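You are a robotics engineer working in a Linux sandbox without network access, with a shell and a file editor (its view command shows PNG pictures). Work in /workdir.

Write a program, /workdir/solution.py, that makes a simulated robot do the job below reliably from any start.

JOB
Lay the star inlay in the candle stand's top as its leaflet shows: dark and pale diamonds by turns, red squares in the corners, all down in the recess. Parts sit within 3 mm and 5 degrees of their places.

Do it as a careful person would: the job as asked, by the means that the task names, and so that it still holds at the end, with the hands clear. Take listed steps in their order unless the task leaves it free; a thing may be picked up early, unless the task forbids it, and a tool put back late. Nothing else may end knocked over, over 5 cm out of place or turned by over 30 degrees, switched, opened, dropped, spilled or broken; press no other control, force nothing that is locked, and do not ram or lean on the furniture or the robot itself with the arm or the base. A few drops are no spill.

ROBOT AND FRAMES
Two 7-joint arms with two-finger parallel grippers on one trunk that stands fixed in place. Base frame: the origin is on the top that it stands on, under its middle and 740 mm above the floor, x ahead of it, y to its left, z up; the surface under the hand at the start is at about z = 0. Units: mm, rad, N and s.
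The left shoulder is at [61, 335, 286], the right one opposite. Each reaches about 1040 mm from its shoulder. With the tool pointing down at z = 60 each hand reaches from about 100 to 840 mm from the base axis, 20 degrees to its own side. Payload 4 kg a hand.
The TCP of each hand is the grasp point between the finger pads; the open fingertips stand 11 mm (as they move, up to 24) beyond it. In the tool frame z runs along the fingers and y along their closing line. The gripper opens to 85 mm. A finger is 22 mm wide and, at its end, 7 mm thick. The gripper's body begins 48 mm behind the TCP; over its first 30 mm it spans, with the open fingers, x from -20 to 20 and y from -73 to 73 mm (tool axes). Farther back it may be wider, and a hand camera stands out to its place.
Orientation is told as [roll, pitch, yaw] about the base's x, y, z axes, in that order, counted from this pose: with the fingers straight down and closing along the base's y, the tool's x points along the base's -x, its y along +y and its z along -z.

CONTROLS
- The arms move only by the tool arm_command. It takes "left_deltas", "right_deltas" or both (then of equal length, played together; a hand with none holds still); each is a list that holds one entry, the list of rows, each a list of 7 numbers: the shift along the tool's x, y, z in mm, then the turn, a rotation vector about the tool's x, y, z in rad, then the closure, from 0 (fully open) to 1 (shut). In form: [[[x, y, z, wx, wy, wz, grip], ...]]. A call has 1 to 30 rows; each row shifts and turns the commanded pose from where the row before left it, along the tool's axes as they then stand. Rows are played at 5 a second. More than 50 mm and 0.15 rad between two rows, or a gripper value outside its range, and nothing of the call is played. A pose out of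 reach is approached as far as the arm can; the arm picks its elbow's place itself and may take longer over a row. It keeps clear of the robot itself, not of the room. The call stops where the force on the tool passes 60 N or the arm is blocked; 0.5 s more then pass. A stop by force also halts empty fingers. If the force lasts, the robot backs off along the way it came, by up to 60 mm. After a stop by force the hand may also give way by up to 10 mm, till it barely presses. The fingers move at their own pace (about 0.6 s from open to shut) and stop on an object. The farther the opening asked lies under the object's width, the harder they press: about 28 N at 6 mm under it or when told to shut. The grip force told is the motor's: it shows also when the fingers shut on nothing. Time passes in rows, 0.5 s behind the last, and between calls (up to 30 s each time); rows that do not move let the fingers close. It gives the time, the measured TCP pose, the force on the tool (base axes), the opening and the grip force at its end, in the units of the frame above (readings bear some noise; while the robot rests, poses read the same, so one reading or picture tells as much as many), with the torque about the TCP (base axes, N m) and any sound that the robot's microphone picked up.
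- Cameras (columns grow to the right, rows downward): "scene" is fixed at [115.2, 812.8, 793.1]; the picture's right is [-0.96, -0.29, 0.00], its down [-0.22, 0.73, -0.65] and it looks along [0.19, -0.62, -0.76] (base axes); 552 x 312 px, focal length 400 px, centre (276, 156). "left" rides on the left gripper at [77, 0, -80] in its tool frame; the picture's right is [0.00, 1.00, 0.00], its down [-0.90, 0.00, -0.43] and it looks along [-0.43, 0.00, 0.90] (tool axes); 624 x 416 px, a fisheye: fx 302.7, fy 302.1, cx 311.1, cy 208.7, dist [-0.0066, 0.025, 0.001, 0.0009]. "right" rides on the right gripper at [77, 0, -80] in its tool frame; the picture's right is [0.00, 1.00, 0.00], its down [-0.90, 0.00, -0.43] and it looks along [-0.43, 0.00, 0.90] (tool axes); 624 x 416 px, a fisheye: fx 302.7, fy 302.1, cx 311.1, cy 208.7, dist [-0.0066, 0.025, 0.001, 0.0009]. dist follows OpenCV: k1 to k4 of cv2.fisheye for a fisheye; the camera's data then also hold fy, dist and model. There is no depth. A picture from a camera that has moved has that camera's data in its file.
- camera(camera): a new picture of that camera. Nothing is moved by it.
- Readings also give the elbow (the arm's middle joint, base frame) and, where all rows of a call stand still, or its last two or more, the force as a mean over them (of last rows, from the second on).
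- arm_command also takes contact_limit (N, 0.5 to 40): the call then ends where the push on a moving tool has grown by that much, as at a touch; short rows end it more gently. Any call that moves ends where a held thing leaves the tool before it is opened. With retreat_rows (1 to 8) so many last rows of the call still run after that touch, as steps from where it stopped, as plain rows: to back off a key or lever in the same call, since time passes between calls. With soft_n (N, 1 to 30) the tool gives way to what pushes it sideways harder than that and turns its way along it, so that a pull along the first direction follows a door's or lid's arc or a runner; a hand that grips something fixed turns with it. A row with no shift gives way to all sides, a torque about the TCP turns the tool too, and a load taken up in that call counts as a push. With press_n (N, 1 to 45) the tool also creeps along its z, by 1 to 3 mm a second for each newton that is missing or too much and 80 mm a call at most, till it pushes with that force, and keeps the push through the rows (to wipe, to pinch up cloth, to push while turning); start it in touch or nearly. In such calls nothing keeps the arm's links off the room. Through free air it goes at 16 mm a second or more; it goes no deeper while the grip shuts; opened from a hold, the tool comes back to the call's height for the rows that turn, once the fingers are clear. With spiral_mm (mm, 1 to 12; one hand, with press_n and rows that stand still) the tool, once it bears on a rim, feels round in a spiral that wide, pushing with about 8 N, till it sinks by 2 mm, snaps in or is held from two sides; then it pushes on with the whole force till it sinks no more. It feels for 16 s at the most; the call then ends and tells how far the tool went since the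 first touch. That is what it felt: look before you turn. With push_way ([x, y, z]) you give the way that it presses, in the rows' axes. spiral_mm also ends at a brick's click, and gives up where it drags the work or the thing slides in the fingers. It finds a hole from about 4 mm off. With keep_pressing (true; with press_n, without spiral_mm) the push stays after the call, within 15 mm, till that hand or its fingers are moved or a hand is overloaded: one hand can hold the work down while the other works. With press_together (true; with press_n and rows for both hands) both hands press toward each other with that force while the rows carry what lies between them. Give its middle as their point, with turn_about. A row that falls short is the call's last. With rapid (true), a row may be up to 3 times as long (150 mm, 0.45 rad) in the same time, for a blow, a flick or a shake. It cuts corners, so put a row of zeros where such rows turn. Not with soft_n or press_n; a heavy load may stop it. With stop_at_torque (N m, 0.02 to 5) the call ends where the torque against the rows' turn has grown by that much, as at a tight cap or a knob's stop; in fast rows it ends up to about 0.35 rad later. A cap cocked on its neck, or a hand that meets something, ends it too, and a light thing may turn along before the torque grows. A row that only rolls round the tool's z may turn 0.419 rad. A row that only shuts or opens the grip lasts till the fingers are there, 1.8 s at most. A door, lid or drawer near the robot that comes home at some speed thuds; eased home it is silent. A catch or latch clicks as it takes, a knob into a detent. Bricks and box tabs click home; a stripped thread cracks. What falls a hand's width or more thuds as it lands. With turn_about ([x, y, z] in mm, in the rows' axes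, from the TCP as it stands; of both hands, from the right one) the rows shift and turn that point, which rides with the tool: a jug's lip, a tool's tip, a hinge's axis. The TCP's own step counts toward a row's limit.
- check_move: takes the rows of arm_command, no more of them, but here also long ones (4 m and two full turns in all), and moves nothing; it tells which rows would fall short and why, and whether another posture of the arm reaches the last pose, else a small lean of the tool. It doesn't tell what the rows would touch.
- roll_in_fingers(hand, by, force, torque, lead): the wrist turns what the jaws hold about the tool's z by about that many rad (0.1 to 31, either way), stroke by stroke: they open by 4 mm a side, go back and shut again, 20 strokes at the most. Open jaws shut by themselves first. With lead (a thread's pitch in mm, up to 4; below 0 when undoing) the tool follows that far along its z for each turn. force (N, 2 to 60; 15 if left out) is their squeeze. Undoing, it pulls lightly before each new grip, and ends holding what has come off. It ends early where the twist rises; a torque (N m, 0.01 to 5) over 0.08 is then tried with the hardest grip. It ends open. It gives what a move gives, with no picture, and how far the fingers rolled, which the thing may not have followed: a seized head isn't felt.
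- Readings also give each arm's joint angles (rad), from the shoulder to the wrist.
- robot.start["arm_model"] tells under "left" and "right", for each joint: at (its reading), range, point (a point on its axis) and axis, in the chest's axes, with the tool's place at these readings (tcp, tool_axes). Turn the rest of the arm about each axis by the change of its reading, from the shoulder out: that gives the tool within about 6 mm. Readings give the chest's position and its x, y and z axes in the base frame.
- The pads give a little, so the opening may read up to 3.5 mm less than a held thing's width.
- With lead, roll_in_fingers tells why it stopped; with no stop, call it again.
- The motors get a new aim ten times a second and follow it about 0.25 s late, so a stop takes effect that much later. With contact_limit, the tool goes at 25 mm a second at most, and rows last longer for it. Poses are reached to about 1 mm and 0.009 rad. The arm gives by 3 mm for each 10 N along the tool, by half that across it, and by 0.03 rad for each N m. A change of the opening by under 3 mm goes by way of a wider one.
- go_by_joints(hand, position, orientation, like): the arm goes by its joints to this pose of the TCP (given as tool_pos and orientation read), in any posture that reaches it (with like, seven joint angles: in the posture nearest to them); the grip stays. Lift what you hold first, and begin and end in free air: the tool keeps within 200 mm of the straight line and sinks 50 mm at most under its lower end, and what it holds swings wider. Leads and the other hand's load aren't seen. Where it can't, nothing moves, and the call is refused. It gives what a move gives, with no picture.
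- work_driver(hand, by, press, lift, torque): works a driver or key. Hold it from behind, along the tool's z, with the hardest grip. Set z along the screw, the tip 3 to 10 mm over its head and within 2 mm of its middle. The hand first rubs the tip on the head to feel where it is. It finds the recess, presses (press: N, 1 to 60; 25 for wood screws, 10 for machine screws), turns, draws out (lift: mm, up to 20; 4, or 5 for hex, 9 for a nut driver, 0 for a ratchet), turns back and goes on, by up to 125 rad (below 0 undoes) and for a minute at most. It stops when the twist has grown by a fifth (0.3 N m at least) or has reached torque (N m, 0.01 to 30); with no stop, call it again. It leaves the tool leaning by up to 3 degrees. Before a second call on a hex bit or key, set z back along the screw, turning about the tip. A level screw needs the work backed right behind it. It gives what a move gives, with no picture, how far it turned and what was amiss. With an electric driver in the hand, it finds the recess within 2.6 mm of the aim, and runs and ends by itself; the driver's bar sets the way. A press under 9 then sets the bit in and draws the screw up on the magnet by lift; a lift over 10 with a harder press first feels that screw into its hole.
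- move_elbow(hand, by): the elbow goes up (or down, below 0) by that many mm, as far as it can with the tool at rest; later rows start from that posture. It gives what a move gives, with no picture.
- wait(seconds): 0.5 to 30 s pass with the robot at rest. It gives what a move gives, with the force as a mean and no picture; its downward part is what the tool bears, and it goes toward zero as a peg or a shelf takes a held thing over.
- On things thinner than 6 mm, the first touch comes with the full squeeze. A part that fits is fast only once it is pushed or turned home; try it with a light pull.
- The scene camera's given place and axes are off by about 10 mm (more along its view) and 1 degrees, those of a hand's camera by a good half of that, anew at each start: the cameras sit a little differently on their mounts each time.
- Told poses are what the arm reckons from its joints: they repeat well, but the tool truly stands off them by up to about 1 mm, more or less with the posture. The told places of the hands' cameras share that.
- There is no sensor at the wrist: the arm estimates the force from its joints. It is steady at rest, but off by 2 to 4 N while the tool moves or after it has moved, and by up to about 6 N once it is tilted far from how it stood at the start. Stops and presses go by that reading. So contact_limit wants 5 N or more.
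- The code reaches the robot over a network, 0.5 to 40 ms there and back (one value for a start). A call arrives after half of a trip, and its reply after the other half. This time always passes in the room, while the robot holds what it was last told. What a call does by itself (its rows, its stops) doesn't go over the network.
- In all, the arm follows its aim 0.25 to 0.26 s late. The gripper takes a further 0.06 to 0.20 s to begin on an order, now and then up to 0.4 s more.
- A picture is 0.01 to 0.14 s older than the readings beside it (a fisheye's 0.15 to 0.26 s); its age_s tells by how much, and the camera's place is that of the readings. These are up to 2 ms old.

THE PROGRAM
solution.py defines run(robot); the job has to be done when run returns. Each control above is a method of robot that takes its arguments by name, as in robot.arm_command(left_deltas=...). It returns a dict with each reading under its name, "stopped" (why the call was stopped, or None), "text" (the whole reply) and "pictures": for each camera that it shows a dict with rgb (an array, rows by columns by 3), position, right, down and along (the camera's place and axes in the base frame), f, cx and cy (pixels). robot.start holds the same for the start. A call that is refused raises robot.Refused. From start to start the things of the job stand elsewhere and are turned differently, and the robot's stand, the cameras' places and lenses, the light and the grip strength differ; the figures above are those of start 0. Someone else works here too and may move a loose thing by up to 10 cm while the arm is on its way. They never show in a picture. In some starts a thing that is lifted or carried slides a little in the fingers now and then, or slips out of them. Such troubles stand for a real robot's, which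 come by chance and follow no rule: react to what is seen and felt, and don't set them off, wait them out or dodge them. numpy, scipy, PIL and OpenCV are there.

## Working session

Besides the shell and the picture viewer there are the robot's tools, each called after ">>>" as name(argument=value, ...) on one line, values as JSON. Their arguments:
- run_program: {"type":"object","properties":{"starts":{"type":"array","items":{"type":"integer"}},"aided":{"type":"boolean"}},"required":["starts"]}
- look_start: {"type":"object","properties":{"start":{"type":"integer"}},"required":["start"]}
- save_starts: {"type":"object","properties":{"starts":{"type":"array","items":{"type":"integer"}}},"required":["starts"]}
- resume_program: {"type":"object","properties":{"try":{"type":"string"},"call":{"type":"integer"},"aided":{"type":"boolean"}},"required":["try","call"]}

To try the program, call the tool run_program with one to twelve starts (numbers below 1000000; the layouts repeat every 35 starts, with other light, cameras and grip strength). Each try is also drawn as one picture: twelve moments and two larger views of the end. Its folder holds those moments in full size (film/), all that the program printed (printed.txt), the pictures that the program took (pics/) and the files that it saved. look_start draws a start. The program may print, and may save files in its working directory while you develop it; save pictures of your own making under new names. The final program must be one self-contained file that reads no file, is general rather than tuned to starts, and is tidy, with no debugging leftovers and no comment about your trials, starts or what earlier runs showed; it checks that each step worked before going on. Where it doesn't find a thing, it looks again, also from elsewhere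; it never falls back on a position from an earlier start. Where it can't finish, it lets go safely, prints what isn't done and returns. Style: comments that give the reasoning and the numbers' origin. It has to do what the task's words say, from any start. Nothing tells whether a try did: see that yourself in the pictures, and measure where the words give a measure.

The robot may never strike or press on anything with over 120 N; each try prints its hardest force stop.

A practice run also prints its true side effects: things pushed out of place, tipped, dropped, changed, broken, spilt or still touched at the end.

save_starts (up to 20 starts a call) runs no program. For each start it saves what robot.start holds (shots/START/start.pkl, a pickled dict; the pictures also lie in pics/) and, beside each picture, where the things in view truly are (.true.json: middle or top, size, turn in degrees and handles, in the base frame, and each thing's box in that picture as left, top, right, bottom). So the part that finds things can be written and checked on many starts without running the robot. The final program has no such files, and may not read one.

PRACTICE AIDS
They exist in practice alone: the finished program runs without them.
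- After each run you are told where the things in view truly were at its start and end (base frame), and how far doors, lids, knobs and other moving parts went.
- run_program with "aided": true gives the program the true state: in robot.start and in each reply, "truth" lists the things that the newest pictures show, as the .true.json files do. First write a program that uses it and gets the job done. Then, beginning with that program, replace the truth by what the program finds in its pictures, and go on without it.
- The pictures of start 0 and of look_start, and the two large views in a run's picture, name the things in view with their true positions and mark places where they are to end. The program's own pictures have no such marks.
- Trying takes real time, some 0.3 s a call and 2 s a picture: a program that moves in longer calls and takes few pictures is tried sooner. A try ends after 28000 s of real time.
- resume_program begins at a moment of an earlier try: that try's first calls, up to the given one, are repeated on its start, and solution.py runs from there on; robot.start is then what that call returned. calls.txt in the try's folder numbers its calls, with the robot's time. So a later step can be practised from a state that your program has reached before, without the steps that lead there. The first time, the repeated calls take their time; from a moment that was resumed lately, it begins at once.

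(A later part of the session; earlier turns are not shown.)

```bash
cd /workdir; cat dev/src/g_work.py
```

```text
# --------------------------------------------------------------------------------------
# What is known of the top and the parts
# --------------------------------------------------------------------------------------

def slot_poses(angle, radius, yaw):
    return [flat_pose(0, 0, 0, angle + k * np.pi / 2) @ flat_pose(radius, 0, LAID, yaw) for k in range(4)]


# The leaflet's steps in their order, as places in the top's frame. Seen from above, the dark
# diamonds point 22.5 degrees counter-clockwise from the top's axes, the pale ones 67.5.
SLOTS = ([("red", T) for T in slot_poses(np.pi / 4, GRID * (1 + np.sqrt(0.5)), np.pi / 4)]
         + [("dark", T) for T in slot_poses(EIGHTH, GRID * np.cos(EIGHTH), 0)]
         + [("pale", T) for T in slot_poses(3 * EIGHTH, GRID * np.cos(EIGHTH), 0)])

# The job allows 3 mm and 5 degrees; what is left is for the error in seeing.
IN_PLACE = 2.4
IN_LINE = np.radians(3.5)


def alike(T, kind):
    """The poses in which a part looks the same as at T."""
    return [T @ flat_pose(0, 0, 0, yaw) for yaw in np.arange(0, 6.2, SHAPE[kind].period)]


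def nearest_alike(T, kind, to):
    return max(alike(T, kind), key=lambda each: each[:3, 0] @ to[:3, 0])


def sits_in(slot, T):
    """Whether a part at T (the top's frame) lies in this slot, down on the recess's floor.
    One that is caught on the rim has a corner 5 higher; half of that tells them apart."""
    kind, place = SLOTS[slot]
    miss = step_between(place, nearest_alike(T, kind, place))
    return (length(miss[:2]) < IN_PLACE and abs(miss[5]) < IN_LINE
            and carry(T, SHAPE[kind].vertices()[:4])[:, 2].max() < LAID + RECESS_DEPTH / 2)


def levelled(T, z):
    return flat_pose(*T[:2, 3], z, yaw_of(T))


def apart(A, B):
    return length((A - B)[:2, 3])


class Part:
    """A loose part. doubt is that of its place; misses counts the tries that it has cost."""

    def __init__(self, kind, T, doubt=np.inf, misses=0):
        self.kind, self.T, self.doubt, self.misses = kind, T, doubt, misses


class Work:
    """The top's pose, the loose parts (base frame) and the laid ones (the top's frame)."""

    def __init__(self):
        self.top, self.loose, self.laid = None, [], {}

    def bodies(self, but=None):
        return ([(SHAPE[part.kind], part.T) for part in self.loose if part is not but]
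                + [(SHAPE[SLOTS[slot][0]], self.top @ T) for slot, T in self.laid.items() if slot != but])

    def missing(self, kinds=SHAPE):
        known = [part.kind for part in self.loose] + [SLOTS[slot][0] for slot in self.laid]
        return [kind for kind in kinds if known.count(kind) < 4]

    def on_top(self, T, margin=0.0):
        return TOP.outside(carry(inverse(self.top), T[:3, 3])) < margin

    def find_top(self, view):
        """Looks for the top anywhere in the picture. True if it is found."""
        score, T = spot_top(view)
        if score < 0.12:
            return False
        # The star looks the same after a quarter turn, but the laid parts keep their numbers.
        if self.top is not None:
            T = nearest_alike(T, "red", self.top)
        before, self.top = self.top, T
        for _ in range(2):
            fit = fit_top(view, self.top, (20, 20, 8, 0.02, 0.02, 0.1), self.bodies(),
                          [flat_spans(12, 0.12), flat_spans(3, 0.03)])
            self.top = fit.T
        if not fit.good(0.5, 4.0) or fit.count < 30:
            self.top = before
            return False
        return True

    def track_top(self, view):
        """Measures the top anew near where it was. True if it is seen there."""
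        for searches in ([flat_spans(2, 0.01)], [flat_spans(12, 0.1), flat_spans(3, 0.02)]):
            fit = fit_top(view, levelled(self.top, RIM_HEIGHT), (5, 5, 1.0, 0.003, 0.003, 0.05), self.bodies(), searches)
            if fit.good(0.6) and fit.count >= 24:
                self.top = fit.T
                return True
        return False

    def track_laid(self, view):
        """Measures the laid parts anew, as each newcomer may nudge its neighbours."""
        for slot, T in self.laid.items():
            fit = fit_part([view], SLOTS[slot][0], self.top @ T, (0.4, 0.4, 0.02, 1e-3, 1e-3, 0.012),
                           self.bodies(but=slot), sunk=True)
            if fit.good(0.6):
                self.laid[slot] = inverse(self.top) @ fit.T

    def check_slot(self, views, slot, expected):
        """Books a slot as filled or as open, by what the pictures show there. One picture can't
        tell a part's height, but one that isn't down seems to lie off its expected place."""
        kind, back = SLOTS[slot][0], inverse(self.top)
        others, flat = self.bodies(but=slot), self.top @ levelled(expected, LAID)
        colour = face_likeness(views, kind, flat, others)
        if colour is None:
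            return slot in self.laid
        known = self.laid.pop(slot, None) is not None
        if colour < 0.6:
            return False
        down = fit_part(views, kind, flat, (1, 1, 0.02, 1e-3, 1e-3, 0.03), others, [flat_spans(1.5, 0.04)], True)
        if len(views) > 1:
            is_down = sits_in(slot, back @ fit_part(views, kind, down.T, (3, 3, 3, 0.1, 0.1, 0.03), others, (), True).T)
        else:
            is_down = apart(down.T, flat) < 1.6
        if is_down and down.good(0.4 if known or len(views) == 1 else 0.55) and sits_in(slot, back @ down.T):
            self.laid[slot] = back @ down.T
        return slot in self.laid

    def measure(self, view, part, reach=5.0):
        """Fits a loose part in one picture, at about the height and lean that it is known to have."""
        sunk = self.on_top(part.T)
        others = self.bodies(but=part) + [(TOP, raised(self.top, -RECESS_DEPTH))] * (not sunk)
        return fit_part([view], part.kind, part.T, (8, 8, 0.1 if sunk else 1.0, 0.004, 0.004, 0.2), others,
                        [flat_spans(reach, 0.15), flat_spans(2, 0.04)], sunk)

    def notice(self, view):
        """Brings the list of parts that lie flat on the bench up to date with a picture."""
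        for part in list(self.loose):
            # A part is gone from where its own colour would have to show, but the bench does.
            face = carry(part.T, 0.35 * SHAPE[part.kind].vertices()[:4])
            if apart(part.T, view.camera) < view.camera[2, 3] and view.sees(face).all():
                tone = view.sample(view.tone, view.project(face))
                if (likeness(tone, "bench") + likeness(tone, "pad")).min() > 0.5:
                    self.loose.remove(part)
        for kind, guess in spot_parts(view, self.top):
            if self.on_top(guess):
                continue
            known = next((part for part in self.loose if part.kind == kind and apart(part.T, guess) < 24), None)
            part = Part(kind, levelled(guess, THICKNESS))
            self.loose = [each for each in self.loose if each is not known]
            fit = self.measure(view, part)
            if fit.good(0.65, 3.0):
                part.T, part.doubt = fit.T, fit.spread[:2].max()
                if known is None:
                    known = part
                elif part.doubt < known.doubt or apart(part.T, known.T) > 8:
                    known.T, known.doubt = nearest_alike(part.T, kind, known.T), part.doubt
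            if known is not None:
                self.loose.append(known)

    def fit_fallen(self, views, kind, guess, eye):
        """Fits a part that was spotted from the eye and may have fallen in any way: into the
        recess, on the rim, on laid parts, aslant on any of these or against the top's side."""
        levels = RIM_HEIGHT + np.array([LAID, THICKNESS, LAID + THICKNESS, -4])
        searches = [flat_spans(6, 0.15), (0, 0, 4, 0.4, 0.25, 0), flat_spans(2, 0.05), (0, 0, 2, 0.15, 0.1, 0)]
        fits = []
        for z in levels:
            T = levelled(guess, z)
            T[:3, 3] = eye + (guess[:3, 3] - eye) * (eye[2] - z) / (eye[2] - guess[2, 3])
            fits.append(fit_part(views, kind, T, (8, 8, 6, 0.4, 0.4, 0.2), (), searches, sunk=True))
        fit = max(fits, key=lambda fit: fit.count * fit.support)
        for z in levels[:3]:
            if np.abs(carry(fit.T, SHAPE[kind].vertices()[:4])[:, 2] - z).max() < 1.8:
                return fit_part(views, kind, levelled(fit.T, z), (2, 2, 0.02, 1e-3, 1e-3, 0.05), sunk=True)
        return fit

    def review(self, views):
        """Tells from pictures taken from several sides which slots are filled, and where parts
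        lie loose on the top or against it."""
        before = [part for part in self.loose if self.on_top(part.T) or tilt_of(part.T) > 0.05]
        self.loose = [part for part in self.loose if part not in before]
        for view in views:
            self.notice(view)
        doubtful = [slot for slot in range(len(SLOTS))
                    if not self.check_slot(views, slot, self.laid.get(slot, SLOTS[slot][1]))]
        for view in views:
            for kind, guess in spot_parts(view, self.top, 0.4):
                known = [part.T for part in self.loose if part.kind == kind]
                known += [self.top @ T for slot, T in self.laid.items() if SLOTS[slot][0] == kind]
                if (not self.on_top(guess, 45) or kind not in self.missing()
                        or any(apart(T, guess) < 12 for T in known)):
                    continue
                fit = self.fit_fallen(views, kind, guess, view.camera[:3, 3])
                if fit.good(0.55, 2.0) and not any(length((T - fit.T)[:3, 3]) < 8 for T in known):
                    misses = [part.misses for part in before if part.kind == kind]
                    self.loose.append(Part(kind, fit.T, 0.0, max(misses, default=0)))
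        # A laid part may have been taken for missing because a loose one hides it, or for loose.
        for slot in doubtful:
            for part in self.loose:
                if part.kind == SLOTS[slot][0] and sits_in(slot, inverse(self.top) @ part.T):
                    self.laid[slot] = inverse(self.top) @ part.T
                    self.loose.remove(part)
                    break
            else:
                self.check_slot(views, slot, SLOTS[slot][1])

    def seat(self, slot):
        """Where in its slot a part is to go (the top's frame). The cells leave 0.6 mm between
        parts, less than the arm can be sure of. So squares go right into their corners and
        dark diamonds a little outward, which about doubles the play round the pale ones;
        those go into the middle of the gap that is seen between their neighbours."""
        kind, place = SLOTS[slot]
        outward, wanted = {"red": (0.8, 0.2), "dark": (1.3, 0.35), "pale": (0.0, 1.6)}[kind]
        place = pose(outward * unit(place[:3, 3] * (1, 1, 0))) @ place
        outline = SHAPE[kind].outline(2, 0.15)[0]

        def misses(step):
            points = carry(place @ flat_pose(*step[:2], 0, step[2] / 30), outline)
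            # A pale diamond falls past the wall unguided, so it keeps a bit farther from that.
            gap = inside_recess(points) - 0.25 * (kind == "pale")
            for other, T in self.laid.items():
                gap = np.minimum(gap, SHAPE[SLOTS[other][0]].outside(carry(inverse(T), points)))
            return np.r_[np.maximum(0, wanted - gap), 0.2 * step]

        step = optimize.least_squares(misses, np.zeros(3)).x
        return place @ flat_pose(*step[:2], 0, step[2] / 30)
```

```bash
cd /workdir; cat dev/src/h_job.py
```

```text
# --------------------------------------------------------------------------------------
# The job
# --------------------------------------------------------------------------------------

HIGH = TALLEST + 60         # a TCP height that clears everything, seen or not
HOVER = 55.0                # from a grip on the bench up to where the load clears the work
PLUMB = 0.44                # the lean of the tool at which its camera looks straight down
DETOUR = 6.0                # what it costs to put a part down elsewhere and grip it anew
MOST_STEPS = 90             # twelve parts need thirteen steps if all goes well
MOST_TROUBLES = 25


def tool_axes(yaw, tilt=0.0):
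    return turn(yaw * UP) @ TOOL_DOWN @ turn((0, tilt, 0))


def bearing(hand, point):
    return np.arctan2(*(point[:2] - hand.chain.shoulder[:2])[::-1])


class Plan:
    """Which part to grip how, with the posture over it; slot is None if it is only moved."""

    def __init__(self, cost, part, grips, number, posture, slot=None):
        self.cost, self.part, self.grips, self.posture, self.slot = cost, part, grips, posture, slot
        self.grip = grips.poses[number]


class Job:
    def __init__(self, robot):
        self.robot = robot
        self.hands = [Hand(robot, side) for side in ("left", "right")]
        self.room, self.work = Room(self.hands), Work()
        self.hand = self.hands[0]
        self.laying = {kind: laying_grips(kind) for kind in SHAPE}
        self.moving = {kind: moving_grips(kind) for kind in SHAPE}
        self.held = None                    # the part in the fingers; its T is in the tool's frame
        self.gripped, self.hold = 0.0, None     # the opening at which they met it, and its Hold
        self.unsearched = np.ones(self.room.height.shape)
        self.chance = np.random.default_rng(0)

    # ---- Looking round ----

    def rough_top(self):
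        """Roughly where the top is, from the first pictures; straight ahead if they don't show it."""
        pictures = self.robot.start["pictures"]
        views = [View(pictures[hand.side], hand.lens, hand.opening) for hand in self.hands]
        views.append(View(pictures["scene"], Lens(pictures["scene"], np.eye(4))))
        score, T = max((spot_top(view) for view in views), key=lambda spotted: spotted[0])
        return T[:3, 3] if score > 0.12 else np.array([320.0, 0, RIM_HEIGHT])

    def choose_hand(self, place):
        """One hand reaches all that lies round the top: the nearer. The other makes room."""
        for hand in self.hands:
            hand.glide(raised(hand.aim, max(HIGH - hand.aim[2, 3], 0)), pace=40)
        self.hand, idle = sorted(self.hands, key=lambda hand: length(hand.chain.shoulder - place))
        outward = np.radians(50) * np.sign(idle.chain.shoulder[1])
        aside = idle.chain.shoulder * (1, 1, 0) + turn(outward * UP) @ (260, 0, HIGH + 20)
        yaws = np.arange(0, 6.2, np.pi / 6)
        self.reach_any(idle, np.array([pose(aside, tool_axes(yaw)) for yaw in yaws]))

    def reach_any(self, hand, targets, costs=0.0, limit=8.0):
        """Goes to the handiest of these tool poses. False if none is safe."""
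        q, cost, _ = self.room.postures(hand, targets, hand.opening)
        total = np.where(cost < limit, cost + costs + np.abs(q - hand.joints).max(1) / 3, np.inf)
        for best in np.argsort(total)[:3]:
            if np.isfinite(total[best]):
                try:
                    self.room.travel(hand, q[best], THICKNESS * (self.held is not None))
                    return True
                except Trouble:
                    continue
        return False

    def look(self):
        """A picture from the working hand, in which its load counts as a part of the hand."""
        view = self.hand.look()
        if self.held is not None:
            view.hand.append((SHAPE[self.held.kind], view.tool @ self.held.T))
        return view

    def look_at(self, point, distances, yaws, tilts):
        """A picture of a point, from as early a choice of distance, yaw and tilt as is handy;
        None if there is no safe pose for it. The point falls a little above the picture's
        middle, since the fingers fill its lower part."""
        mount, targets, costs = self.hand.lens.mount, [], []
        for (i, distance), yaw, (k, tilt) in itertools.product(enumerate(distances), yaws, enumerate(tilts)):
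            axes = tool_axes(yaw, tilt)
            targets.append(pose(point - axes @ carry(mount, distance * np.array([0, -0.1, 1])), axes))
            costs.append(0.7 * i + 0.5 * k)
        if self.reach_any(self.hand, np.array(targets), np.array(costs), limit=2.5):
            return self.look()
        return None

    def take_in(self, view):
        """Enters a picture in the floor plan. What was in its frame but didn't show as bare
        may hide a part, so it stays worth a look from elsewhere."""
        framed, bare = self.room.carve(view, self.work.top, self.work.bodies())
        self.unsearched[framed] *= np.where(bare, 0.05, 0.2)[framed]

    def roam(self, middle, spread, count):
        """Gives pictures from above, each of the place near the middle that is least searched."""
        near = np.exp(-(length(self.room.xy - middle[:2]) / spread) ** 2 / 2)
        near *= (self.room.xy[..., 0] > -100) & (self.room.xy[..., 0] < FARTHEST - 60)      # on the bench
        for _ in range(count):
            worth = cv2.GaussianBlur(near * self.unsearched, (0, 0), 90 / Room.CELL)
            point = np.r_[self.room.xy[np.unravel_index(worth.argmax(), worth.shape)], 0]
            yaws = self.chance.uniform(0, 1) + np.arange(0, 6.2, np.pi / 4)
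            view = self.look_at(point, (330, 420, 520), yaws, (PLUMB, 0.0, -0.3))
            if view is None:
                self.unsearched[length(self.room.xy - point[:2]) < 130] *= 0.1
                continue
            yield view
            self.take_in(view)

    def find_top(self, near):
        """Looks from above till the top is seen; gives the pictures taken."""
        views = []
        for view in self.roam(near, 250, 10):
            views.append(view)
            if self.work.find_top(view):
                return views
        raise Trouble("the candle stand's top is not to be found")

    def round_top(self, degrees):
        """Yaws for the hand over the top, about the middle of the wrist's range, from the nearer end on."""
        middle = bearing(self.hand, self.work.top[:3, 3]) + np.pi
        return middle + np.radians(degrees) * (1 if wrap(yaw_of(self.hand.aim) - np.pi - middle) < 0 else -1)

    def calibrate_camera(self):
        """The camera sits some 5 mm off its told place, far more than the job allows. The top's
        edges, seen with the hand turned five ways, put that right. Gives the pictures taken."""
        hand, work = self.hand, self.work
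        views, tops = [], []
        for number, yaw in enumerate(self.round_top((-120, -60, 0, 60, 120))):
            distances = (165, 210, 270, 350, 460)[number % 2:]
            view = self.look_at(work.top[:3, 3], distances, yaw + np.array([0, 0.25, -0.25]),
                                (0.0, PLUMB)[::-1 if number % 2 else 1])
            if view is None:
                continue
            if not work.find_top(view):
                raise Trouble("the top is no longer where it was")
            views.append(view)
            tops.append(work.top)
            self.room.carve(view, work.top, [])
        if len(views) < 3:
            raise Trouble("there is too little room to look at the top")
        top, disagreement = calibrate(hand.lens, views, tops)
        if disagreement > 1.5:
            hand.lens.correct(np.zeros(10))
            raise Trouble("the pictures of the top disagree")
        work.top, hand.calibrated = top, True
        return views

    def survey(self):
        """Finds the top, calibrates the camera on it and finds the parts round it."""
        work = self.work
        views = self.find_top(self.rough_top() if work.top is None else work.top[:3, 3])
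        views += self.calibrate_camera()
        self.room.forget()
        self.unsearched[:] = 1
        work.review(views[-3:])
        for view in views:
            work.notice(view)
            self.take_in(view)
        self.seek(SHAPE, work.top[:3, 3], 300, 8)

    def seek(self, kinds, middle, spread, count):
        """Looks round till all parts of these kinds are accounted for."""
        if self.work.missing(kinds):
            for view in self.roam(middle, spread, count):
                self.work.notice(view)
                if not self.work.missing(kinds):
                    self.take_in(view)
                    break

    def inspect(self):
        """Looks at the top from three sides, which also tells how high each part lies."""
        hand, work = self.hand, self.work
        if self.held is None:
            hand.open_to(FULL_OPENING)
        views, tops = [], []
        for yaw in self.round_top((-100, 0, 100)):
            view = self.look_at(work.top[:3, 3], (200, 250, 330, 460), yaw + np.array([0, 0.25, -0.25]),
                                (-0.1, 0.1, PLUMB))
            if view is None:
                continue
            if not work.track_top(view):
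                self.find_top(work.top[:3, 3])
                raise Trouble("the top is no longer where it was")
            views.append(view)
            tops.append(work.top)
        if len(views) < 2:
            raise Trouble("there is too little room to look at the top")
        # The top itself is the best measure of where each picture was taken from.
        for view, top in zip(views, tops):
            view.shift(work.top @ inverse(top))
        work.review(views)
        for view in views:
            self.take_in(view)

    # ---- Choosing ----

    def pick_costs(self, part, grips):
        """For each grip, the posture over the part and what gripping it so costs."""
        work, tools = self.work, part.T @ grips.poses
        gap = np.minimum(hand_gap(tools, (grips.width, grips.opening), work.top, work.bodies(but=part)),
                         hand_gap(tools, (grips.opening,), work.top, [(SHAPE[part.kind], part.T)]) + 2)
        q, cost = np.zeros((len(tools), 7)), np.full(len(tools), np.inf)
        clear = gap > 0.8
        if clear.any():
            q[clear], cost[clear] = self.descent_costs(tools[clear], HOVER, grips.opening)
        # A part that has been missed gets a chance of another grip.
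        shuffle = part.misses * self.chance.uniform(0, 2, len(tools))
        return q, cost + grips.costs + np.maximum(0, 3 - gap) / 2 + shuffle

    def descent_costs(self, tools, height, opening):
        """The postures at this height over the tool poses, and the costs of going down from there."""
        low, cost, swivels = self.room.postures(self.hand, tools, opening)
        q, above = self.hand.chain.solve(backed_off(tools, height), swivels)
        fine = np.isfinite(cost + above) & (np.abs(q - low).max(1) < 0.8)
        if fine.any():
            above[fine] += self.room.risk(self.hand, q[fine], opening)
        return q, np.where(fine, np.maximum(cost, above), np.inf)

    def place_costs(self, slot, grips):
        """For each grip, the best of the part's like poses in a slot (the top's frame), the
        posture over that, and its cost."""
        work, kind = self.work, SLOTS[slot][0]
        seats = np.array(alike(work.seat(slot), kind))
        tools = (work.top @ seats[:, None] @ grips).reshape(-1, 4, 4)
        lifted = raised(tools, LAYING_DEPTH[kind] + 1.3 if kind == "pale" else 1.0)
        gap = hand_gap(lifted, (WIDTH[kind], WIDTH[kind] + RELEASE_PLAY), work.top, work.bodies())
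        q, cost = np.zeros((len(tools), 7)), np.full(len(tools), np.inf)
        clear = gap > 0.5
        if clear.any():
            q[clear], cost[clear] = self.descent_costs(tools[clear], 40, WIDTH[kind] + RELEASE_PLAY)
        return seats, q.reshape(len(seats), -1, 7), (cost + np.maximum(0, 2 - gap)).reshape(len(seats), -1)

    def plan_laying(self, parts, slots):
        plans = []
        grips = self.laying[parts[0].kind]
        places = [(slot, *self.place_costs(slot, grips.poses)[1:]) for slot in slots]
        for part in parts:
            q, cost = self.pick_costs(part, grips)
            cost = cost + np.abs(q - self.hand.joints).max(1) / 3
            for slot, place_q, place_cost in places:
                total = (cost + place_cost + np.abs(place_q - q).max(2) / 3).min(0)
                plans.append(Plan(total.min(), part, grips, total.argmin(), q[total.argmin()], slot))
        return plans

    def plan_moving(self, parts):
        plans = []
        for part in parts:
            for grips in self.moving[part.kind]:
                q, cost = self.pick_costs(part, grips)
                cost = cost + np.abs(q - self.hand.joints).max(1) / 3
                plans.append(Plan(cost.min() + DETOUR, part, grips, cost.argmin(), q[cost.argmin()]))
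        return plans

    def plan(self, kind, only=None):
        """The cheapest next move toward laying the parts of a kind. Whatever lies loose on the
        top comes first, as it is in the way."""
        work = self.work
        parts = ([only] if only else [part for part in work.loose if work.on_top(part.T)]
                 or [part for part in work.loose if part.kind == kind])
        if not parts:
            raise Trouble(f"no {NAME[kind]} is to be seen")
        slots = [slot for slot in range(len(SLOTS)) if SLOTS[slot][0] == kind and slot not in work.laid]
        fitting = [part for part in parts if part.kind == kind]
        plans = self.plan_laying(fitting, slots) if fitting else []
        if not plans or min(plan.cost for plan in plans) > DETOUR + 2:
            plans += self.plan_moving(parts)
        best = min(plans, key=lambda plan: plan.cost + 2 * plan.part.misses)
        if best.cost > 60:
            raise Trouble(f"the hand can't get at the {NAME[best.part.kind]}")
        return best

    # ---- Handling ----

    def pick(self, kind):
        """Grips and lifts a part; gives the plan that it followed."""
        hand, work = self.hand, self.work
        plan = self.plan(kind)
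        part = plan.part
        for _ in range(4):
            hand.open_to(plan.grips.opening)
            self.room.travel(hand, plan.posture)
            # The part may have been moved meanwhile, and from this close it is seen far better.
            view, before = hand.look(), part.T
            fit = work.measure(view, part)
            if not fit.good(0.6):
                work.loose.remove(part)
                work.notice(view)
                raise Trouble(f"a {NAME[part.kind]} is no longer where it was")
            part.T, part.doubt = nearest_alike(fit.T, part.kind, before), 0.0
            work.notice(view)
            self.take_in(view)
            tool = part.T @ plan.grip
            miss = step_between(before, part.T)
            others = work.bodies(but=part)
            if (length(miss[:3]) < 12 and length(miss[3:]) < 0.2
                    and hand_gap(tool[None], (plan.grips.width, plan.grips.opening), work.top, others)[0] > 0.5):
                break
            plan = self.plan(kind, only=part)
        else:
            raise Trouble(f"a {NAME[part.kind]} can't be measured")
        part.misses += 1
        part.doubt = np.inf
        above = raised(tool, 15)
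        if not (hand.glide(backed_off(above, 12)) and hand.glide(above, tool, pace=3, feel=True)):
            hand.glide(backed_off(above, HOVER - 15))
            raise Trouble(f"the fingers met something on their way to a {NAME[part.kind]}")
        hand.open_to(plan.grips.width - 10)
        # The pads give by up to 3.5; a diamond taken by its tips turns a little instead.
        if not -5 < hand.opening - plan.grips.width < 3:
            hand.open_to(plan.grips.opening)
            hand.glide(above, backed_off(above, HOVER - 15))
            raise Trouble(f"the fingers missed a {NAME[part.kind]}")
        work.loose.remove(part)
        self.held, self.gripped, lying, part.T = part, hand.opening, part.T, inverse(hand.pose) @ part.T
        if plan.slot is not None:
            self.hold = Hold(hand.look(), part.kind, lying)
            if self.hold.measured and tilt_of(lying) < 0.02:
                part.T = self.hold.T
            else:
                plan.slot = None
        hand.glide(above, backed_off(above, HOVER - 15), pace=12)
        self.check_hold()
        return plan

    def check_hold(self):
        """Fingers that have shut further than on the part have lost it."""
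        if self.hand.opening < self.gripped - 4:
            kind, self.held = self.held.kind, None
            raise Trouble(f"a {NAME[kind]} slipped out of the fingers")

    def measure_work(self):
        """Checks that the held part hasn't slid, and measures the work anew. The same camera saw
        both, so its errors and the arm's drop out of the way from the one to the other."""
        view = self.look()
        self.check_hold()
        # Up to a third of the edges may be lost against shadows and parts of their own colour.
        if self.hold.unmoved(view) < 0.55:
            raise Trouble(f"the {NAME[self.held.kind]} has slid in the fingers")
        if not self.work.track_top(view):
            raise Trouble("the top is no longer where it was")
        self.work.track_laid(view)

    def tool_for(self, place):
        """The tool pose that puts the held part at a pose in the top's frame."""
        return self.work.top @ place @ inverse(self.held.T)

    def settle_at(self, place, within, back):
        """Brings the held part to a pose in the top's frame. The arm ignores steps under 1 mm
        and lands up to 0.5 mm off, but reads its pose to 0.1 mm; so it draws back by a shift
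        and comes anew till it has landed well. False if it was stopped."""
        hand, corners = self.hand, SHAPE[self.held.kind].vertices()[4:]
        aim = wanted = self.tool_for(place)
        back = pose(self.work.top[:3, :3] @ back)
        if not hand.glide(aim, pace=4, rest=True):
            return False
        for attempt in range(6):
            miss = carry(hand.pose @ self.held.T, corners) - carry(wanted @ self.held.T, corners)
            if length(miss[:, :2]).max() < within + 0.03 * attempt:
                break
            aim = nudged(aim, 0.5 * step_between(hand.pose, wanted))
            if not hand.glide(back @ aim, aim, pace=3.5, rest=True):
                return False
        return True

    def lay(self, slot):
        """Carries the held part to a slot, sets it in and checks that it sits there."""
        hand, work, part = self.hand, self.work, self.held
        kind = part.kind
        seats, q, cost = self.place_costs(slot, inverse(part.T)[None])
        best = (cost[:, 0] + np.abs(q[:, 0] - hand.joints).max(1) / 3).argmin()
        if not np.isfinite(cost[best, 0]):
            raise Trouble(f"the {NAME[kind]} sits badly in the fingers")
        self.room.travel(hand, q[best, 0], THICKNESS - LAYING_DEPTH[kind])
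        seat = lambda: nearest_alike(work.seat(slot), kind, seats[best])
        for _ in range(2):
            self.measure_work()
            if self.set_pale(seat) if kind == "pale" else self.set_against_wall(seat):
                break
            hand.glide(raised(hand.aim, 20))
        else:
            raise Trouble(f"the {NAME[kind]} doesn't go in")
        hand.open_to(WIDTH[kind] + RELEASE_PLAY)
        self.held = None
        above = raised(hand.aim, 12)
        hand.glide(above, backed_off(above, 45), pace=12, rest=True)
        view = hand.look()
        if not (work.track_top(view) and work.check_slot([view], slot, seat())):
            raise Trouble(f"the {NAME[kind]} doesn't sit in its place")
        work.track_laid(view)

    def fingers_clear(self, place):
        openings = self.hand.opening, WIDTH[self.held.kind] + RELEASE_PLAY
        return hand_gap(self.tool_for(place)[None], openings, self.work.top, self.work.bodies())[0]

    def set_against_wall(self, seat):
        """Squares and dark diamonds have open room toward the star's middle. They go down there,
        to 1.2 mm over the floor, and then slide out to their seats."""
        hand = self.hand
        inward = -2.8 * unit(seat()[:3, 3] * (1, 1, 0))
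        if self.fingers_clear(raised(seat(), 1.2)) < 0:
            raise Trouble(f"the {NAME[self.held.kind]} sits badly in the fingers")
        gate, low = (self.tool_for(raised(pose(inward) @ seat(), z)) for z in (THICKNESS + 3, 1.2))
        if not (hand.glide(gate, pace=10) and hand.glide(low, pace=2.6, feel=True, rest=True)):
            return False
        self.measure_work()
        return self.settle_at(raised(seat(), 1.2), 0.45, inward)

    def set_pale(self, seat):
        """A pale diamond is lined up just over its neighbours, and goes straight down between
        them till the fingertips are about to meet them."""
        hand = self.hand
        gate = THICKNESS + 2.5
        if not hand.glide(self.tool_for(raised(seat(), gate)), pace=10, rest=True):
            return False
        self.measure_work()
        if not self.settle_at(raised(seat(), gate), 0.3, 3 * UP):
            return False
        lowest = next((z for z in np.arange(1.0, 9.5, 0.25) if self.fingers_clear(raised(seat(), z)) > 0.8), None)
        if lowest is None:
            raise Trouble("the pale diamond sits badly in the fingers")
        if not hand.glide(raised(hand.aim, lowest - gate), pace=1.5, feel=True, rest=True):
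            return False
        # Caught on a neighbour, it would pivot in the fingers rather than push back.
        self.measure_work()
        return True

    def put_aside(self):
        """Puts the held part down on a free and handy spot of the bench."""
        hand, work, part = self.hand, self.work, self.held
        spots = self.room.at_level(THICKNESS / 2)[::4, ::4].reshape(-1, 3)
        free = np.minimum(self.room.clearance(spots), TOP.outside(carry(inverse(work.top), spots)) - 10)
        for _, T in work.bodies():
            free = np.minimum(free, length(spots - T[:3, 3]) - TIP)
        away = length(spots[:, :2] - hand.chain.shoulder[:2])
        costs = ((np.maximum(0, 85 - free) / 15) ** 2 + (np.maximum(0, np.abs(away - 420) - 120) / 40) ** 2
                 + length(spots - hand.aim[:3, 3]) / 300 + self.chance.uniform(0, 0.5, len(spots)))
        chosen = [spot for spot in np.argsort(costs)[:30] if free[spot] > TIP + 10]
        ways = list(itertools.product(chosen, np.arange(0, 6.2, np.pi / 6)))
        if not ways:
            raise Trouble("there is no free spot on the bench")
        places = np.array([flat_pose(*spots[spot, :2], THICKNESS, yaw) for spot, yaw in ways])
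        tools = places @ inverse(part.T)
        opening = min(hand.opening + 10, FULL_OPENING)
        q, cost = self.descent_costs(tools, HOVER, opening)
        cost += costs[[spot for spot, _ in ways]] + np.abs(q - hand.joints).max(1) / 3
        cost += 100 * (hand_gap(raised(tools, 3), (opening,), work.top, work.bodies()) < 1)
        best = cost.argmin()
        if cost[best] > 60:
            raise Trouble("there is no handy spot on the bench")
        self.room.travel(hand, q[best], 5.0)
        self.check_hold()
        above = raised(tools[best], 15)
        hand.glide(backed_off(above, 10))
        hand.glide(above, raised(tools[best], 0.5), pace=2, feel=True)
        self.check_hold()
        hand.open_to(opening)
        self.held, part.T, part.misses = None, places[best], part.misses - 0.7
        work.loose.append(part)
        hand.glide(above, backed_off(above, HOVER - 15), rest=True)
        work.notice(hand.look())

    # ---- The whole ----

    def next_kind(self):
        return next((kind for slot, (kind, _) in enumerate(SLOTS) if slot not in self.work.laid), None)

    def rise(self):
        """Straight up, clear of the work."""
        hand = self.hand
        tips = hand.aim[2, 3] + 24 * hand.aim[2, 2]
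        if tips < OVER_WORK + THICKNESS:
            above = raised(hand.aim, 12)
            hand.glide(above, backed_off(above, max(OVER_WORK + THICKNESS - tips - 12, 0)), pace=12)

    def recover(self):
        """After trouble: frees the hand, and looks at everything that may have changed."""
        hand, work = self.hand, self.work
        last = hand.aim[:3, 3]
        self.unsearched[:] = 1
        self.rise()
        if self.held is not None and hand.opening < self.gripped - 4:
            self.held = None
        self.inspect()
        if self.held is not None:
            self.put_aside()
        self.seek([self.next_kind() or "pale"], last, 200, 3)
        self.seek([self.next_kind() or "pale"], work.top[:3, 3], 400, 12)

    def step(self):
        """Does the next thing that is to be done. True once the star is seen to be whole."""
        if self.next_kind() is None:
            self.inspect()
            return self.next_kind() is None
        plan = self.pick(self.next_kind())
        if plan.slot is None:
            self.put_aside()
        else:
            self.lay(plan.slot)
        return False

    def run(self):
        self.choose_hand(self.rough_top())
        troubled, troubles = False, 0
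        for _ in range(MOST_STEPS):
            try:
                if not self.hand.calibrated:
                    self.survey()
                elif troubled:
                    self.recover()
                elif self.step():
                    break
                troubled = False
            except Trouble as trouble:
                print(f"Looking again: {trouble}.")
                troubled, troubles = True, troubles + 1
                if troubles > MOST_TROUBLES:
                    break
        self.finish()

    def finish(self):
        """Lets go of what is still held, lifts the hand clear and tells how far the job got."""
        if self.held is not None:
            try:
                self.put_aside()
            except Trouble:
                self.hand.glide(raised(self.hand.aim, -self.hand.aim[2, 3]), pace=3, feel=True)
                self.hand.open_to(self.hand.opening + 10)
        self.rise()
        open_slots = [NAME[kind] for slot, (kind, _) in enumerate(SLOTS) if slot not in self.work.laid]
        print("Not laid: " + ", ".join(open_slots) + "." if open_slots else "The star is laid.")


def run(robot):
    Job(robot).run()
```

```bash
cd /workdir; cat dev/log.py dev/build.py dev/ed.py; cat dev/show.py; ls dev runs
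```

```text
# ---- development logging (not part of the final program) ----
import pickle, time, traceback
np.set_printoptions(suppress=True, linewidth=200, precision=2)
_LOG = open('log.txt', 'w')
_S = {'job': None, 'views': [], 'n': 0}
def _t():
    j = _S['job']; return max(h.reading['t'] for h in j.hands) if j else 0
def _p(*a): print('%6.1f' % _t(), *a, file=_LOG, flush=True)
def _f(T): return '(%.1f %.1f %.1f y%.1f t%.1f)' % (*T[:3, 3], np.degrees(yaw_of(T)), np.degrees(tilt_of(T)))
def _wrap(cls, name, after=None, before=None):
    f = getattr(cls, name)
    def g(self, *a, **k):
        if before: before(self, *a, **k)
        r = f(self, *a, **k)
        if after: after(self, r, *a, **k)
        return r
    setattr(cls, name, g)
def _look(self, v):
    v.id = len(_S['views']); v.fits = []; v.opening = self.opening; _S['views'].append(v)
    _p('look', v.id, 'tool', _f(v.tool @ pose(axes=TOOL_DOWN)), 'w', self.opening)
_wrap(Hand, 'look', _look)
_wrap(Hand, 'play', lambda s, r, *a, **k: r or _p('STOP', s.reading['stopped'], _f(s.pose @ pose(axes=TOOL_DOWN)), s.reading[s.side + '_force']))
def _hop(s, r, q):
    if np.abs(s.joints - q).max() > 0.2: _p('HOP off', s.joints - q)
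_wrap(Hand, 'hop', _hop)
_wrap(Hand, 'follow', None, lambda s, ps: len(ps) > 1 and _p('  via', [s.chain.tool_pose(q)[0][:3, 3].round().tolist() for q in ps]))
_fp = fit_pose
def fit_pose(views, edges_at, guess, doubt, searches=()):
    r = _fp(views, edges_at, guess, doubt, searches); _S.setdefault('fits', []).append(r)
    for view in views:
        if hasattr(view, 'fits') and r.count:
            e = edges_at(view, r.T); view.fits.append((e.surface, e.points, e.normals, r.T.copy(), r.support))
    return r
def _hold(s, r, view, kind, guess):
    f = _S['fits'][-1]; m = step_between(guess, f.T); _p('  hold', s.measured, 'moved', (s.T - inverse(view.tool) @ guess)[:3, 3], 'yaw %.1f' % np.degrees(m[5]), 'sup %.2f n%d tell %d' % (f.support, f.count, len(s.pixels)), 'at', s.T[:3, 3])
_wrap(Hold, '__init__', _hold)
def _unmoved(s, r, view):
    view.fits.append((s.kind, s.edges.points, s.edges.normals, view.tool @ s.T, r)); _p('  unmoved %.2f' % r)
_wrap(Hold, 'unmoved', _unmoved)
_ti = Trouble.__init__
def _trouble(s, m): _ti(s, m); 'arm' in m and _p('TROUBLE', m, _f(_S['job'].hand.pose @ pose(axes=TOOL_DOWN)))
Trouble.__init__ = _trouble
_cal = calibrate
def calibrate(lens, views, tops):
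    r = _cal(lens, views, tops); _p('calib', lens.change * [1, 1, 1, 1e3, 1e3, 1e3, 1e3, 1, 1, 1e3], _f(r[0]), 'dis %.2f' % r[1]); return r
_wrap(Work, 'find_top', lambda s, r, *a, **k: _p('  find_top', r, s.top is not None and _f(s.top)))
_wrap(Work, 'track_top', lambda s, r, v, *a, **k: _p('  top', r, _f(s.top), 'sup %.2f n%d' % (v.fits[-1][4], len(v.fits[-1][1])) if v.fits else ''))
def _notice(s, r, v):
    k = ''.join(sorted(p.kind[0] for p in s.loose))
    if k != _S.get('k'): _p('  loose', ' '.join('%s(%.0f,%.0f,%.0f)' % (p.kind[0], *p.T[:3, 3]) for p in s.loose))
    _S['k'] = k
_wrap(Work, 'notice', _notice)
_wrap(Job, 'plan', lambda s, r, *a, **k: _p('PLAN', r.part.kind, _f(r.part.T), 'slot', r.slot, 'cost %.1f' % r.cost, 'tilt %.0f' % np.degrees(np.arcsin(r.grip[2, 0])), 'open %.0f' % r.grips.opening, 'q', r.posture))
_wrap(Job, 'pick', lambda s, r, *a: _p('  picked', r.slot, 'w', s.hand.opening, s.hand.reading[s.hand.side + '_finger_force']))
def _settle(s, r, place, within, back):
    m = step_between(s.work.top @ place, s.hand.pose @ s.held.T); _p('  settled', r, m[:3], 'rot', 1e3 * m[3:], 'F', s.hand.reading[s.hand.side + '_force'])
_wrap(Job, 'settle_at', _settle)
def _slot(s, r, views, slot, expected):
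    kind, P = SLOTS[slot]; out = []
    for f in _S['fits']:
        m = step_between(P, nearest_alike(inverse(s.top) @ f.T, kind, P)); out.append('%s %s s%.2f n%d' % (m[:3], np.degrees(m[3:]).round(1), f.support, f.count))
    e = step_between(P, nearest_alike(expected, kind, P))
    if out or r: _p('  SLOT', slot, r, 'exp', e[:2], '%.1f' % np.degrees(e[5]), 'col', face_likeness(views, kind, s.top @ expected, s.bodies(but=slot)), '|', ' | '.join(out))
_wrap(Work, 'check_slot', _slot, lambda *a: _S.update(fits=[]))
_wrap(Work, 'fit_fallen', lambda s, r, views, kind, guess, eye: _p('  fallen', kind, _f(guess), '->', _f(r.T), 's%.2f n%d' % (r.support, r.count)))
for _n in ('recover', 'put_aside', 'inspect', 'seek'):
    _wrap(Job, _n, None, lambda s, *a, _n=_n: _p(_n.upper()))
def run(robot):
    t0 = time.process_time()
    for c in ('left', 'right'):
        if c not in robot.start['pictures']: robot.start['pictures'].update(robot.camera(camera=c)['pictures'])
    job = _S['job'] = Job(robot)
    try: globals().get('DEV_RUN', Job.run)(job)
    except Exception: traceback.print_exc(file=__import__('sys').stdout)
    vs = [dict(rgb=cv2.imencode('.png', np.uint8(v.rgb))[1], tool=v.tool, opening=v.opening, fits=v.fits, bench=v.bench_tone) for v in _S['views']]
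    L = job.hand.lens
    pickle.dump(dict(views=vs, lens=(L.told, L.dist, L.told_mount, L.change), height=np.int16(job.room.height), top=job.work.top, laid=job.work.laid,
                     loose=[(p.kind, p.T) for p in job.work.loose]), open('log.pkl', 'wb'))
    print('END t=%.0f cpu=%.0f laid %d views %d' % (_t(), time.process_time() - t0, len(job.work.laid), len(vs)))
import glob,sys,os
d=os.path.dirname(os.path.abspath(__file__))
s=''.join(open(f).read() for f in sorted(glob.glob(d+'/src/*.py')))
for t in sys.argv[1:]: s+='\n\n'+open(d+'/'+t).read()
compile(s,'solution.py','exec')
open(d+'/../solution.py','w').write(s);print(len(s.splitlines()),'lines')
A,B,C,D,R,F,G,H=['dev/src/'+n+'.py' for n in 'a_geometry b_vision c_arm d_hand e_room f_grips g_work h_job'.split()]
def sub(f,a,b,c=1):
    s=open(f).read(); assert s.count(a)>=1,(f,a)
    if c==1: assert s.count(a)==1,(f,a,s.count(a))
    open(f,'w').write(s.replace(a,b))
def between(f,a,b,new):
    s=open(f).read(); assert s.count(a)==1,(f,a,s.count(a)); i=s.index(a); j=s.index(b,i+len(a)) if b else len(s)
    open(f,'w').write(s[:i]+new+s[j:])
# python3 dev/show.py run_dir ids... [-s scale] [-c x0,y0,x1,y1] [-n cols]
import sys
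from lib import *
def load(d):
    L=pickle.load(open(d+'/log.pkl','rb'));told,dist,mount,change=L['lens']
    lens=Lens(dict(f=told[0],fy=told[1],cx=told[2],cy=told[3],dist=dist),mount);lens.correct(change)
    def view(i):
        v=L['views'][i];C=v['tool']@mount;lens.bench_tone=v['bench']
        V=View(dict(rgb=cv2.imdecode(v['rgb'],1),position=C[:3,3],right=C[:3,0],down=C[:3,1],along=C[:3,2]),lens,v['opening']);V.logged=v['fits'];V.opening=v['opening'];return V
    return L,view
if __name__=='__main__':
    a=sys.argv[2:];sc=1;crop=None;cols=2;ids=[];ov=True;hand=False
    while a:
        x=a.pop(0)
        if x=='-s': sc=float(a.pop(0))
        elif x=='-c': crop=[int(t) for t in a.pop(0).split(',')]
        elif x=='-n': cols=int(a.pop(0))
        elif x=='-p': ov=False
        elif x=='-h': hand=True
        else: ids.append(x)
    L,view=load(sys.argv[1]);ims=[]
    for i in ids:
        if i=='map':
            im=cv2.applyColorMap(np.uint8(L['height']*255.0/330),cv2.COLORMAP_VIRIDIS)[:,:,::-1].copy()
            for T in [T for k,T in L['loose']]+[L['top']]:
                c=(T[:2,3]-Room.CORNER)/5;cv2.circle(im,(int(c[1]),int(c[0])),3,(255,0,0),-1)
            ims.append(cv2.resize(im[::-1,::-1][:,:330],None,fx=1.66,fy=1.66,interpolation=cv2.INTER_NEAREST));continue
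        v=view(int(i))
        im=draw(v,edges=[(Edges(s,p,n),T) for s,p,n,T,sup in v.logged] if ov else [],sc=sc)
        if hand:
            m=cv2.resize(np.uint8(v.covered(v.hand)),im.shape[1::-1]);cv2.drawContours(im,cv2.findContours(m,cv2.RETR_LIST,cv2.CHAIN_APPROX_NONE)[0],-1,(0,255,255),1)
        if crop: im=im[int(crop[1]*sc):int(crop[3]*sc),int(crop[0]*sc):int(crop[2]*sc)].copy()
        cv2.putText(im,str(i),(4,16),0,.6,(255,255,0),2);ims.append(im)
    save(ims,'a',min(cols,len(ims)))
dev:
build.py
camlib.py
e1.py
e2.py
e3.py
e4.py
e5.py
e6.py
ed.py
explib.py
lib.py
log.py
mont.py
plot.py
show.py
src
src_012
summ.py
summ2.py
t1.py
t10.py
t11.py
t12.py
t13.py
t14.py
t15.py
t16.py
t17.py
t18.py
t19.py
t2.py
t20.py
t21.py
t3.py
t4.py
t5.py
t6.py
t7.py
t8.py
t9.py
x_d1.py
x_d2.py
x_p3.py
x_survey.py

runs:
003_start0
004_start0
005_start0
006_start0
007_start0
008_start0
009_start0
009_start7
010_start2
011_start2
011_start4
012_start13
012_start19
012_start2
012_start24
012_start4
012_start5
013_start13
014_start13
015_start13
```

```bash
cd /workdir; cat dev/t20.py; echo ------; cat dev/t19.py; echo -----; cat dev/lib.py; echo ----; cat dev/x_d2.py; cat dev/x_p3.py
```

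```text
from show import *
import re
for d in sys.argv[1:]:
    L,view=load(d);lines=[l for l in open(d+'/printed.txt') if l.strip()]
    print(d)
    cur=None;out='';ys=[]
    for l in lines:
        m=re.search(r'look (\d+) tool',l)
        if m: cur=int(m.group(1))
        m=re.search(r'PLAN (\w+)',l)
        if m: kind=m.group(1)
        if ' hold ' in l or 'unmoved' in l:
            v=view(cur)
            if ' hold ' in l:
                T=[T for s,p,n,T,sup in v.logged if s==kind][-1]
                H=Hold(v,kind,T,np.mean(ys) if ys else None)
                if kind=='red': ys.append(H.T[1,3])
                print(out);out='%3d %-4s %s hold %s vs old %s %.1f'%(cur,kind,H.measured,H.T[:3,3],(H.T-inverse(v.tool)@T)[:2,3],np.degrees(step_between(inverse(v.tool)@T,H.T)[5]))
            else:
                out+=' | %.2f (u%s)'%(H.slid(v),l.split()[-1])
    print(out)
------
from show import *
import re
def sil(view,kind,T):
    body=np.uint8(view.covered([(SHAPE[kind],T)]))
    px=view.lens.focal[0]/length(T[:3,3]-view.camera[:3,3])
    out=cv2.distanceTransform(1-body,cv2.DIST_L2,3);inn=cv2.distanceTransform(body,cv2.DIST_L2,3)
    free=~view.covered(view.hand)
    ring=(out>2+px)&(out<2+6*px)&free; inner=(inn>1+px)&free
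    col=lambda m:(np.maximum(likeness(view.tone[m],kind),likeness(view.tone[m],kind,SIDE_TONES))>.4).mean()
    ground=(np.maximum(likeness(view.tone[ring],'bench'),likeness(view.tone[ring],'pad'))>.3).mean()
    return col(inner),(likeness(view.tone[ring],kind)>.4).mean(),ground
rows=[]
for d in sys.argv[1:]:
    s=int(d.split('start')[1]);top,parts,_=truth(s);L,view=load(d)
    for i in range(len(L['views'])):
        v=view(i)
        if v.camera[2,3]<150 or (i>8 and v.camera[2,3]<230 and i%3): continue
        w=Work();w.top=top
        for kind,g in spot_parts(v,top,0.45):
            if w.on_top(g): continue
            f=w.measure(v,Part(kind,levelled(g,13)))
            if not f.good(.55,3): continue
            true=any(k==kind and apart(T,f.T)<12 for k,T in parts)
            rows.append((s,i,kind,true,*f.T[:2,3].round(),f.support,f.count,f.spread[:2].max(),*sil(v,kind,f.T),length(f.T[:3,3]-v.camera[:3,3])))
pickle.dump(rows,open('view/rows%s.pkl'%sys.argv[1][-2:],'wb'))
-----
import glob,os,json,pickle,sys,time
_d=os.path.dirname(os.path.abspath(__file__))
for _f in sorted(glob.glob(_d+'/src/*.py')):
    exec(compile(open(_f).read(),_f,'exec'))
np.set_printoptions(suppress=True,linewidth=200,precision=2)
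KIND={'walnut diamond':'dark','holly diamond':'pale','padauk square':'red'}
def truth(s):
    th={}
    for c in ['scene','left','right']:
        for t in json.load(open(f'{_d}/../shots/{s}/pics/000_{c}.true.json'))['things']: th[(t['name'],tuple(t['centre']))]=t
    th=list(th.values())
    top=[flat_pose(*t['centre'][:2],24,np.radians(t['yaw'])) for t in th if t['name']=='candle stand top'][0]
    return top,[(KIND[t['name']],flat_pose(*t['centre'][:2],13,np.radians(t['yaw']))) for t in th if t['name'] in KIND],th
def start(s): return pickle.load(open(f'{_d}/../shots/{s}/start.pkl','rb'))
def rd(st,h): return pose(st[h+'_tool_pos'],Rotation.from_euler('xyz',st[h+'_orientation']).as_matrix()@TOOL_DOWN)
def start_views(s):
    st=start(s);out={}
    for h in ['left','right']:
        p=st['pictures'][h];out[h]=View(p,Lens(p,inverse(rd(st,h))@told_camera_pose(p)),85)
    p=st['pictures']['scene'];out['scene']=View(p,Lens(p,np.eye(4)))
    return out
def draw(view,bodies=(),edges=(),sc=2,im=None):
    if im is None: im=cv2.resize(view.rgb.astype(np.uint8),None,fx=sc,fy=sc,interpolation=cv2.INTER_CUBIC)
    f=lambda u:np.int32(((u+.5)*sc-.5)*16)
    for shape,T,col in bodies:
        c=shape if isinstance(shape,np.ndarray) else shape.corners
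        cv2.polylines(im,[f(view.project(carry(T,outline_points(c,8)[0])))],True,col,1,cv2.LINE_AA,4)
    for e,T in edges:
        if not len(e.points): continue
        at,ac=edge_pixels(view,e,T);fo,_,cl=find_edges(view,e,T,2)
        for a,b,c in zip(at,fo,cl):
            ok=c>0 and length(a-b)<1
            cv2.circle(im,tuple(f(a)),20,(0,255,0) if ok else (255,0,255),-1,cv2.LINE_AA,4)
            if not ok and c>0: cv2.line(im,tuple(f(a)),tuple(f(b)),(255,0,255),1,cv2.LINE_AA,4)
    return im
def save(ims,name='a',cols=2):
    h=max(i.shape[0] for i in ims);w=max(i.shape[1] for i in ims);rows=-(-len(ims)//cols)
    M=np.zeros((rows*h,cols*w,3),np.uint8)
    for k,i in enumerate(ims): M[k//cols*h:k//cols*h+i.shape[0],k%cols*w:k%cols*w+i.shape[1]]=i if i.ndim==3 else i[...,None]
    cv2.imwrite(f'{_d}/../view/{name}.png',M[:,:,::-1])
----

def DEV_RUN(job):
    h=job.hand=job.hands[0]; h.lens.correct([1.8812744836068342, 5.966628688463298, 8.604167908348385, -0.011909231337290188, 0.00422959358432932, 0.006040508221514388, -0.0006547400471885665, -1.4918770520898892, -0.20609585485934556, -0.0025616593620296376]); h.lens.bench_tone=np.float32([4.742118835449219, -0.14599895477294922, -0.07593917846679688])
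    w=job.work; w.top=flat_pose(341.3,493.8,24,0); job.room.height[:]=0
    h.open_to(85); h.glide(raised(h.aim,40),rest=True); rows=[]
    rng=np.random.default_rng(1)
    def rep():
        v=h.look(); w.track_top(v); r=job.robot.camera(camera='left') if not rows else None
        if r: print([k for k in r])
        rows.append((h.aim.copy(),h.pose,v.tool.copy(),w.top.copy(),h.joints,h.chain.tool_pose(h.joints)[0]))
    for yaw in (-90,-150,120):
        job.reach_any(h,pose((341,494,90),tool_axes(np.radians(yaw)))[None]); base=h.aim.copy()
        for k in range(9):
            h.glide(raised(base,6),nudged(base,np.r_[rng.normal(0,.5,3),0,0,0]) if k>4 else base,pace=3.5,rest=True); rep()
    pickle.dump(rows,open('rows.pkl','wb'))
MOST_TROUBLES = 4
```

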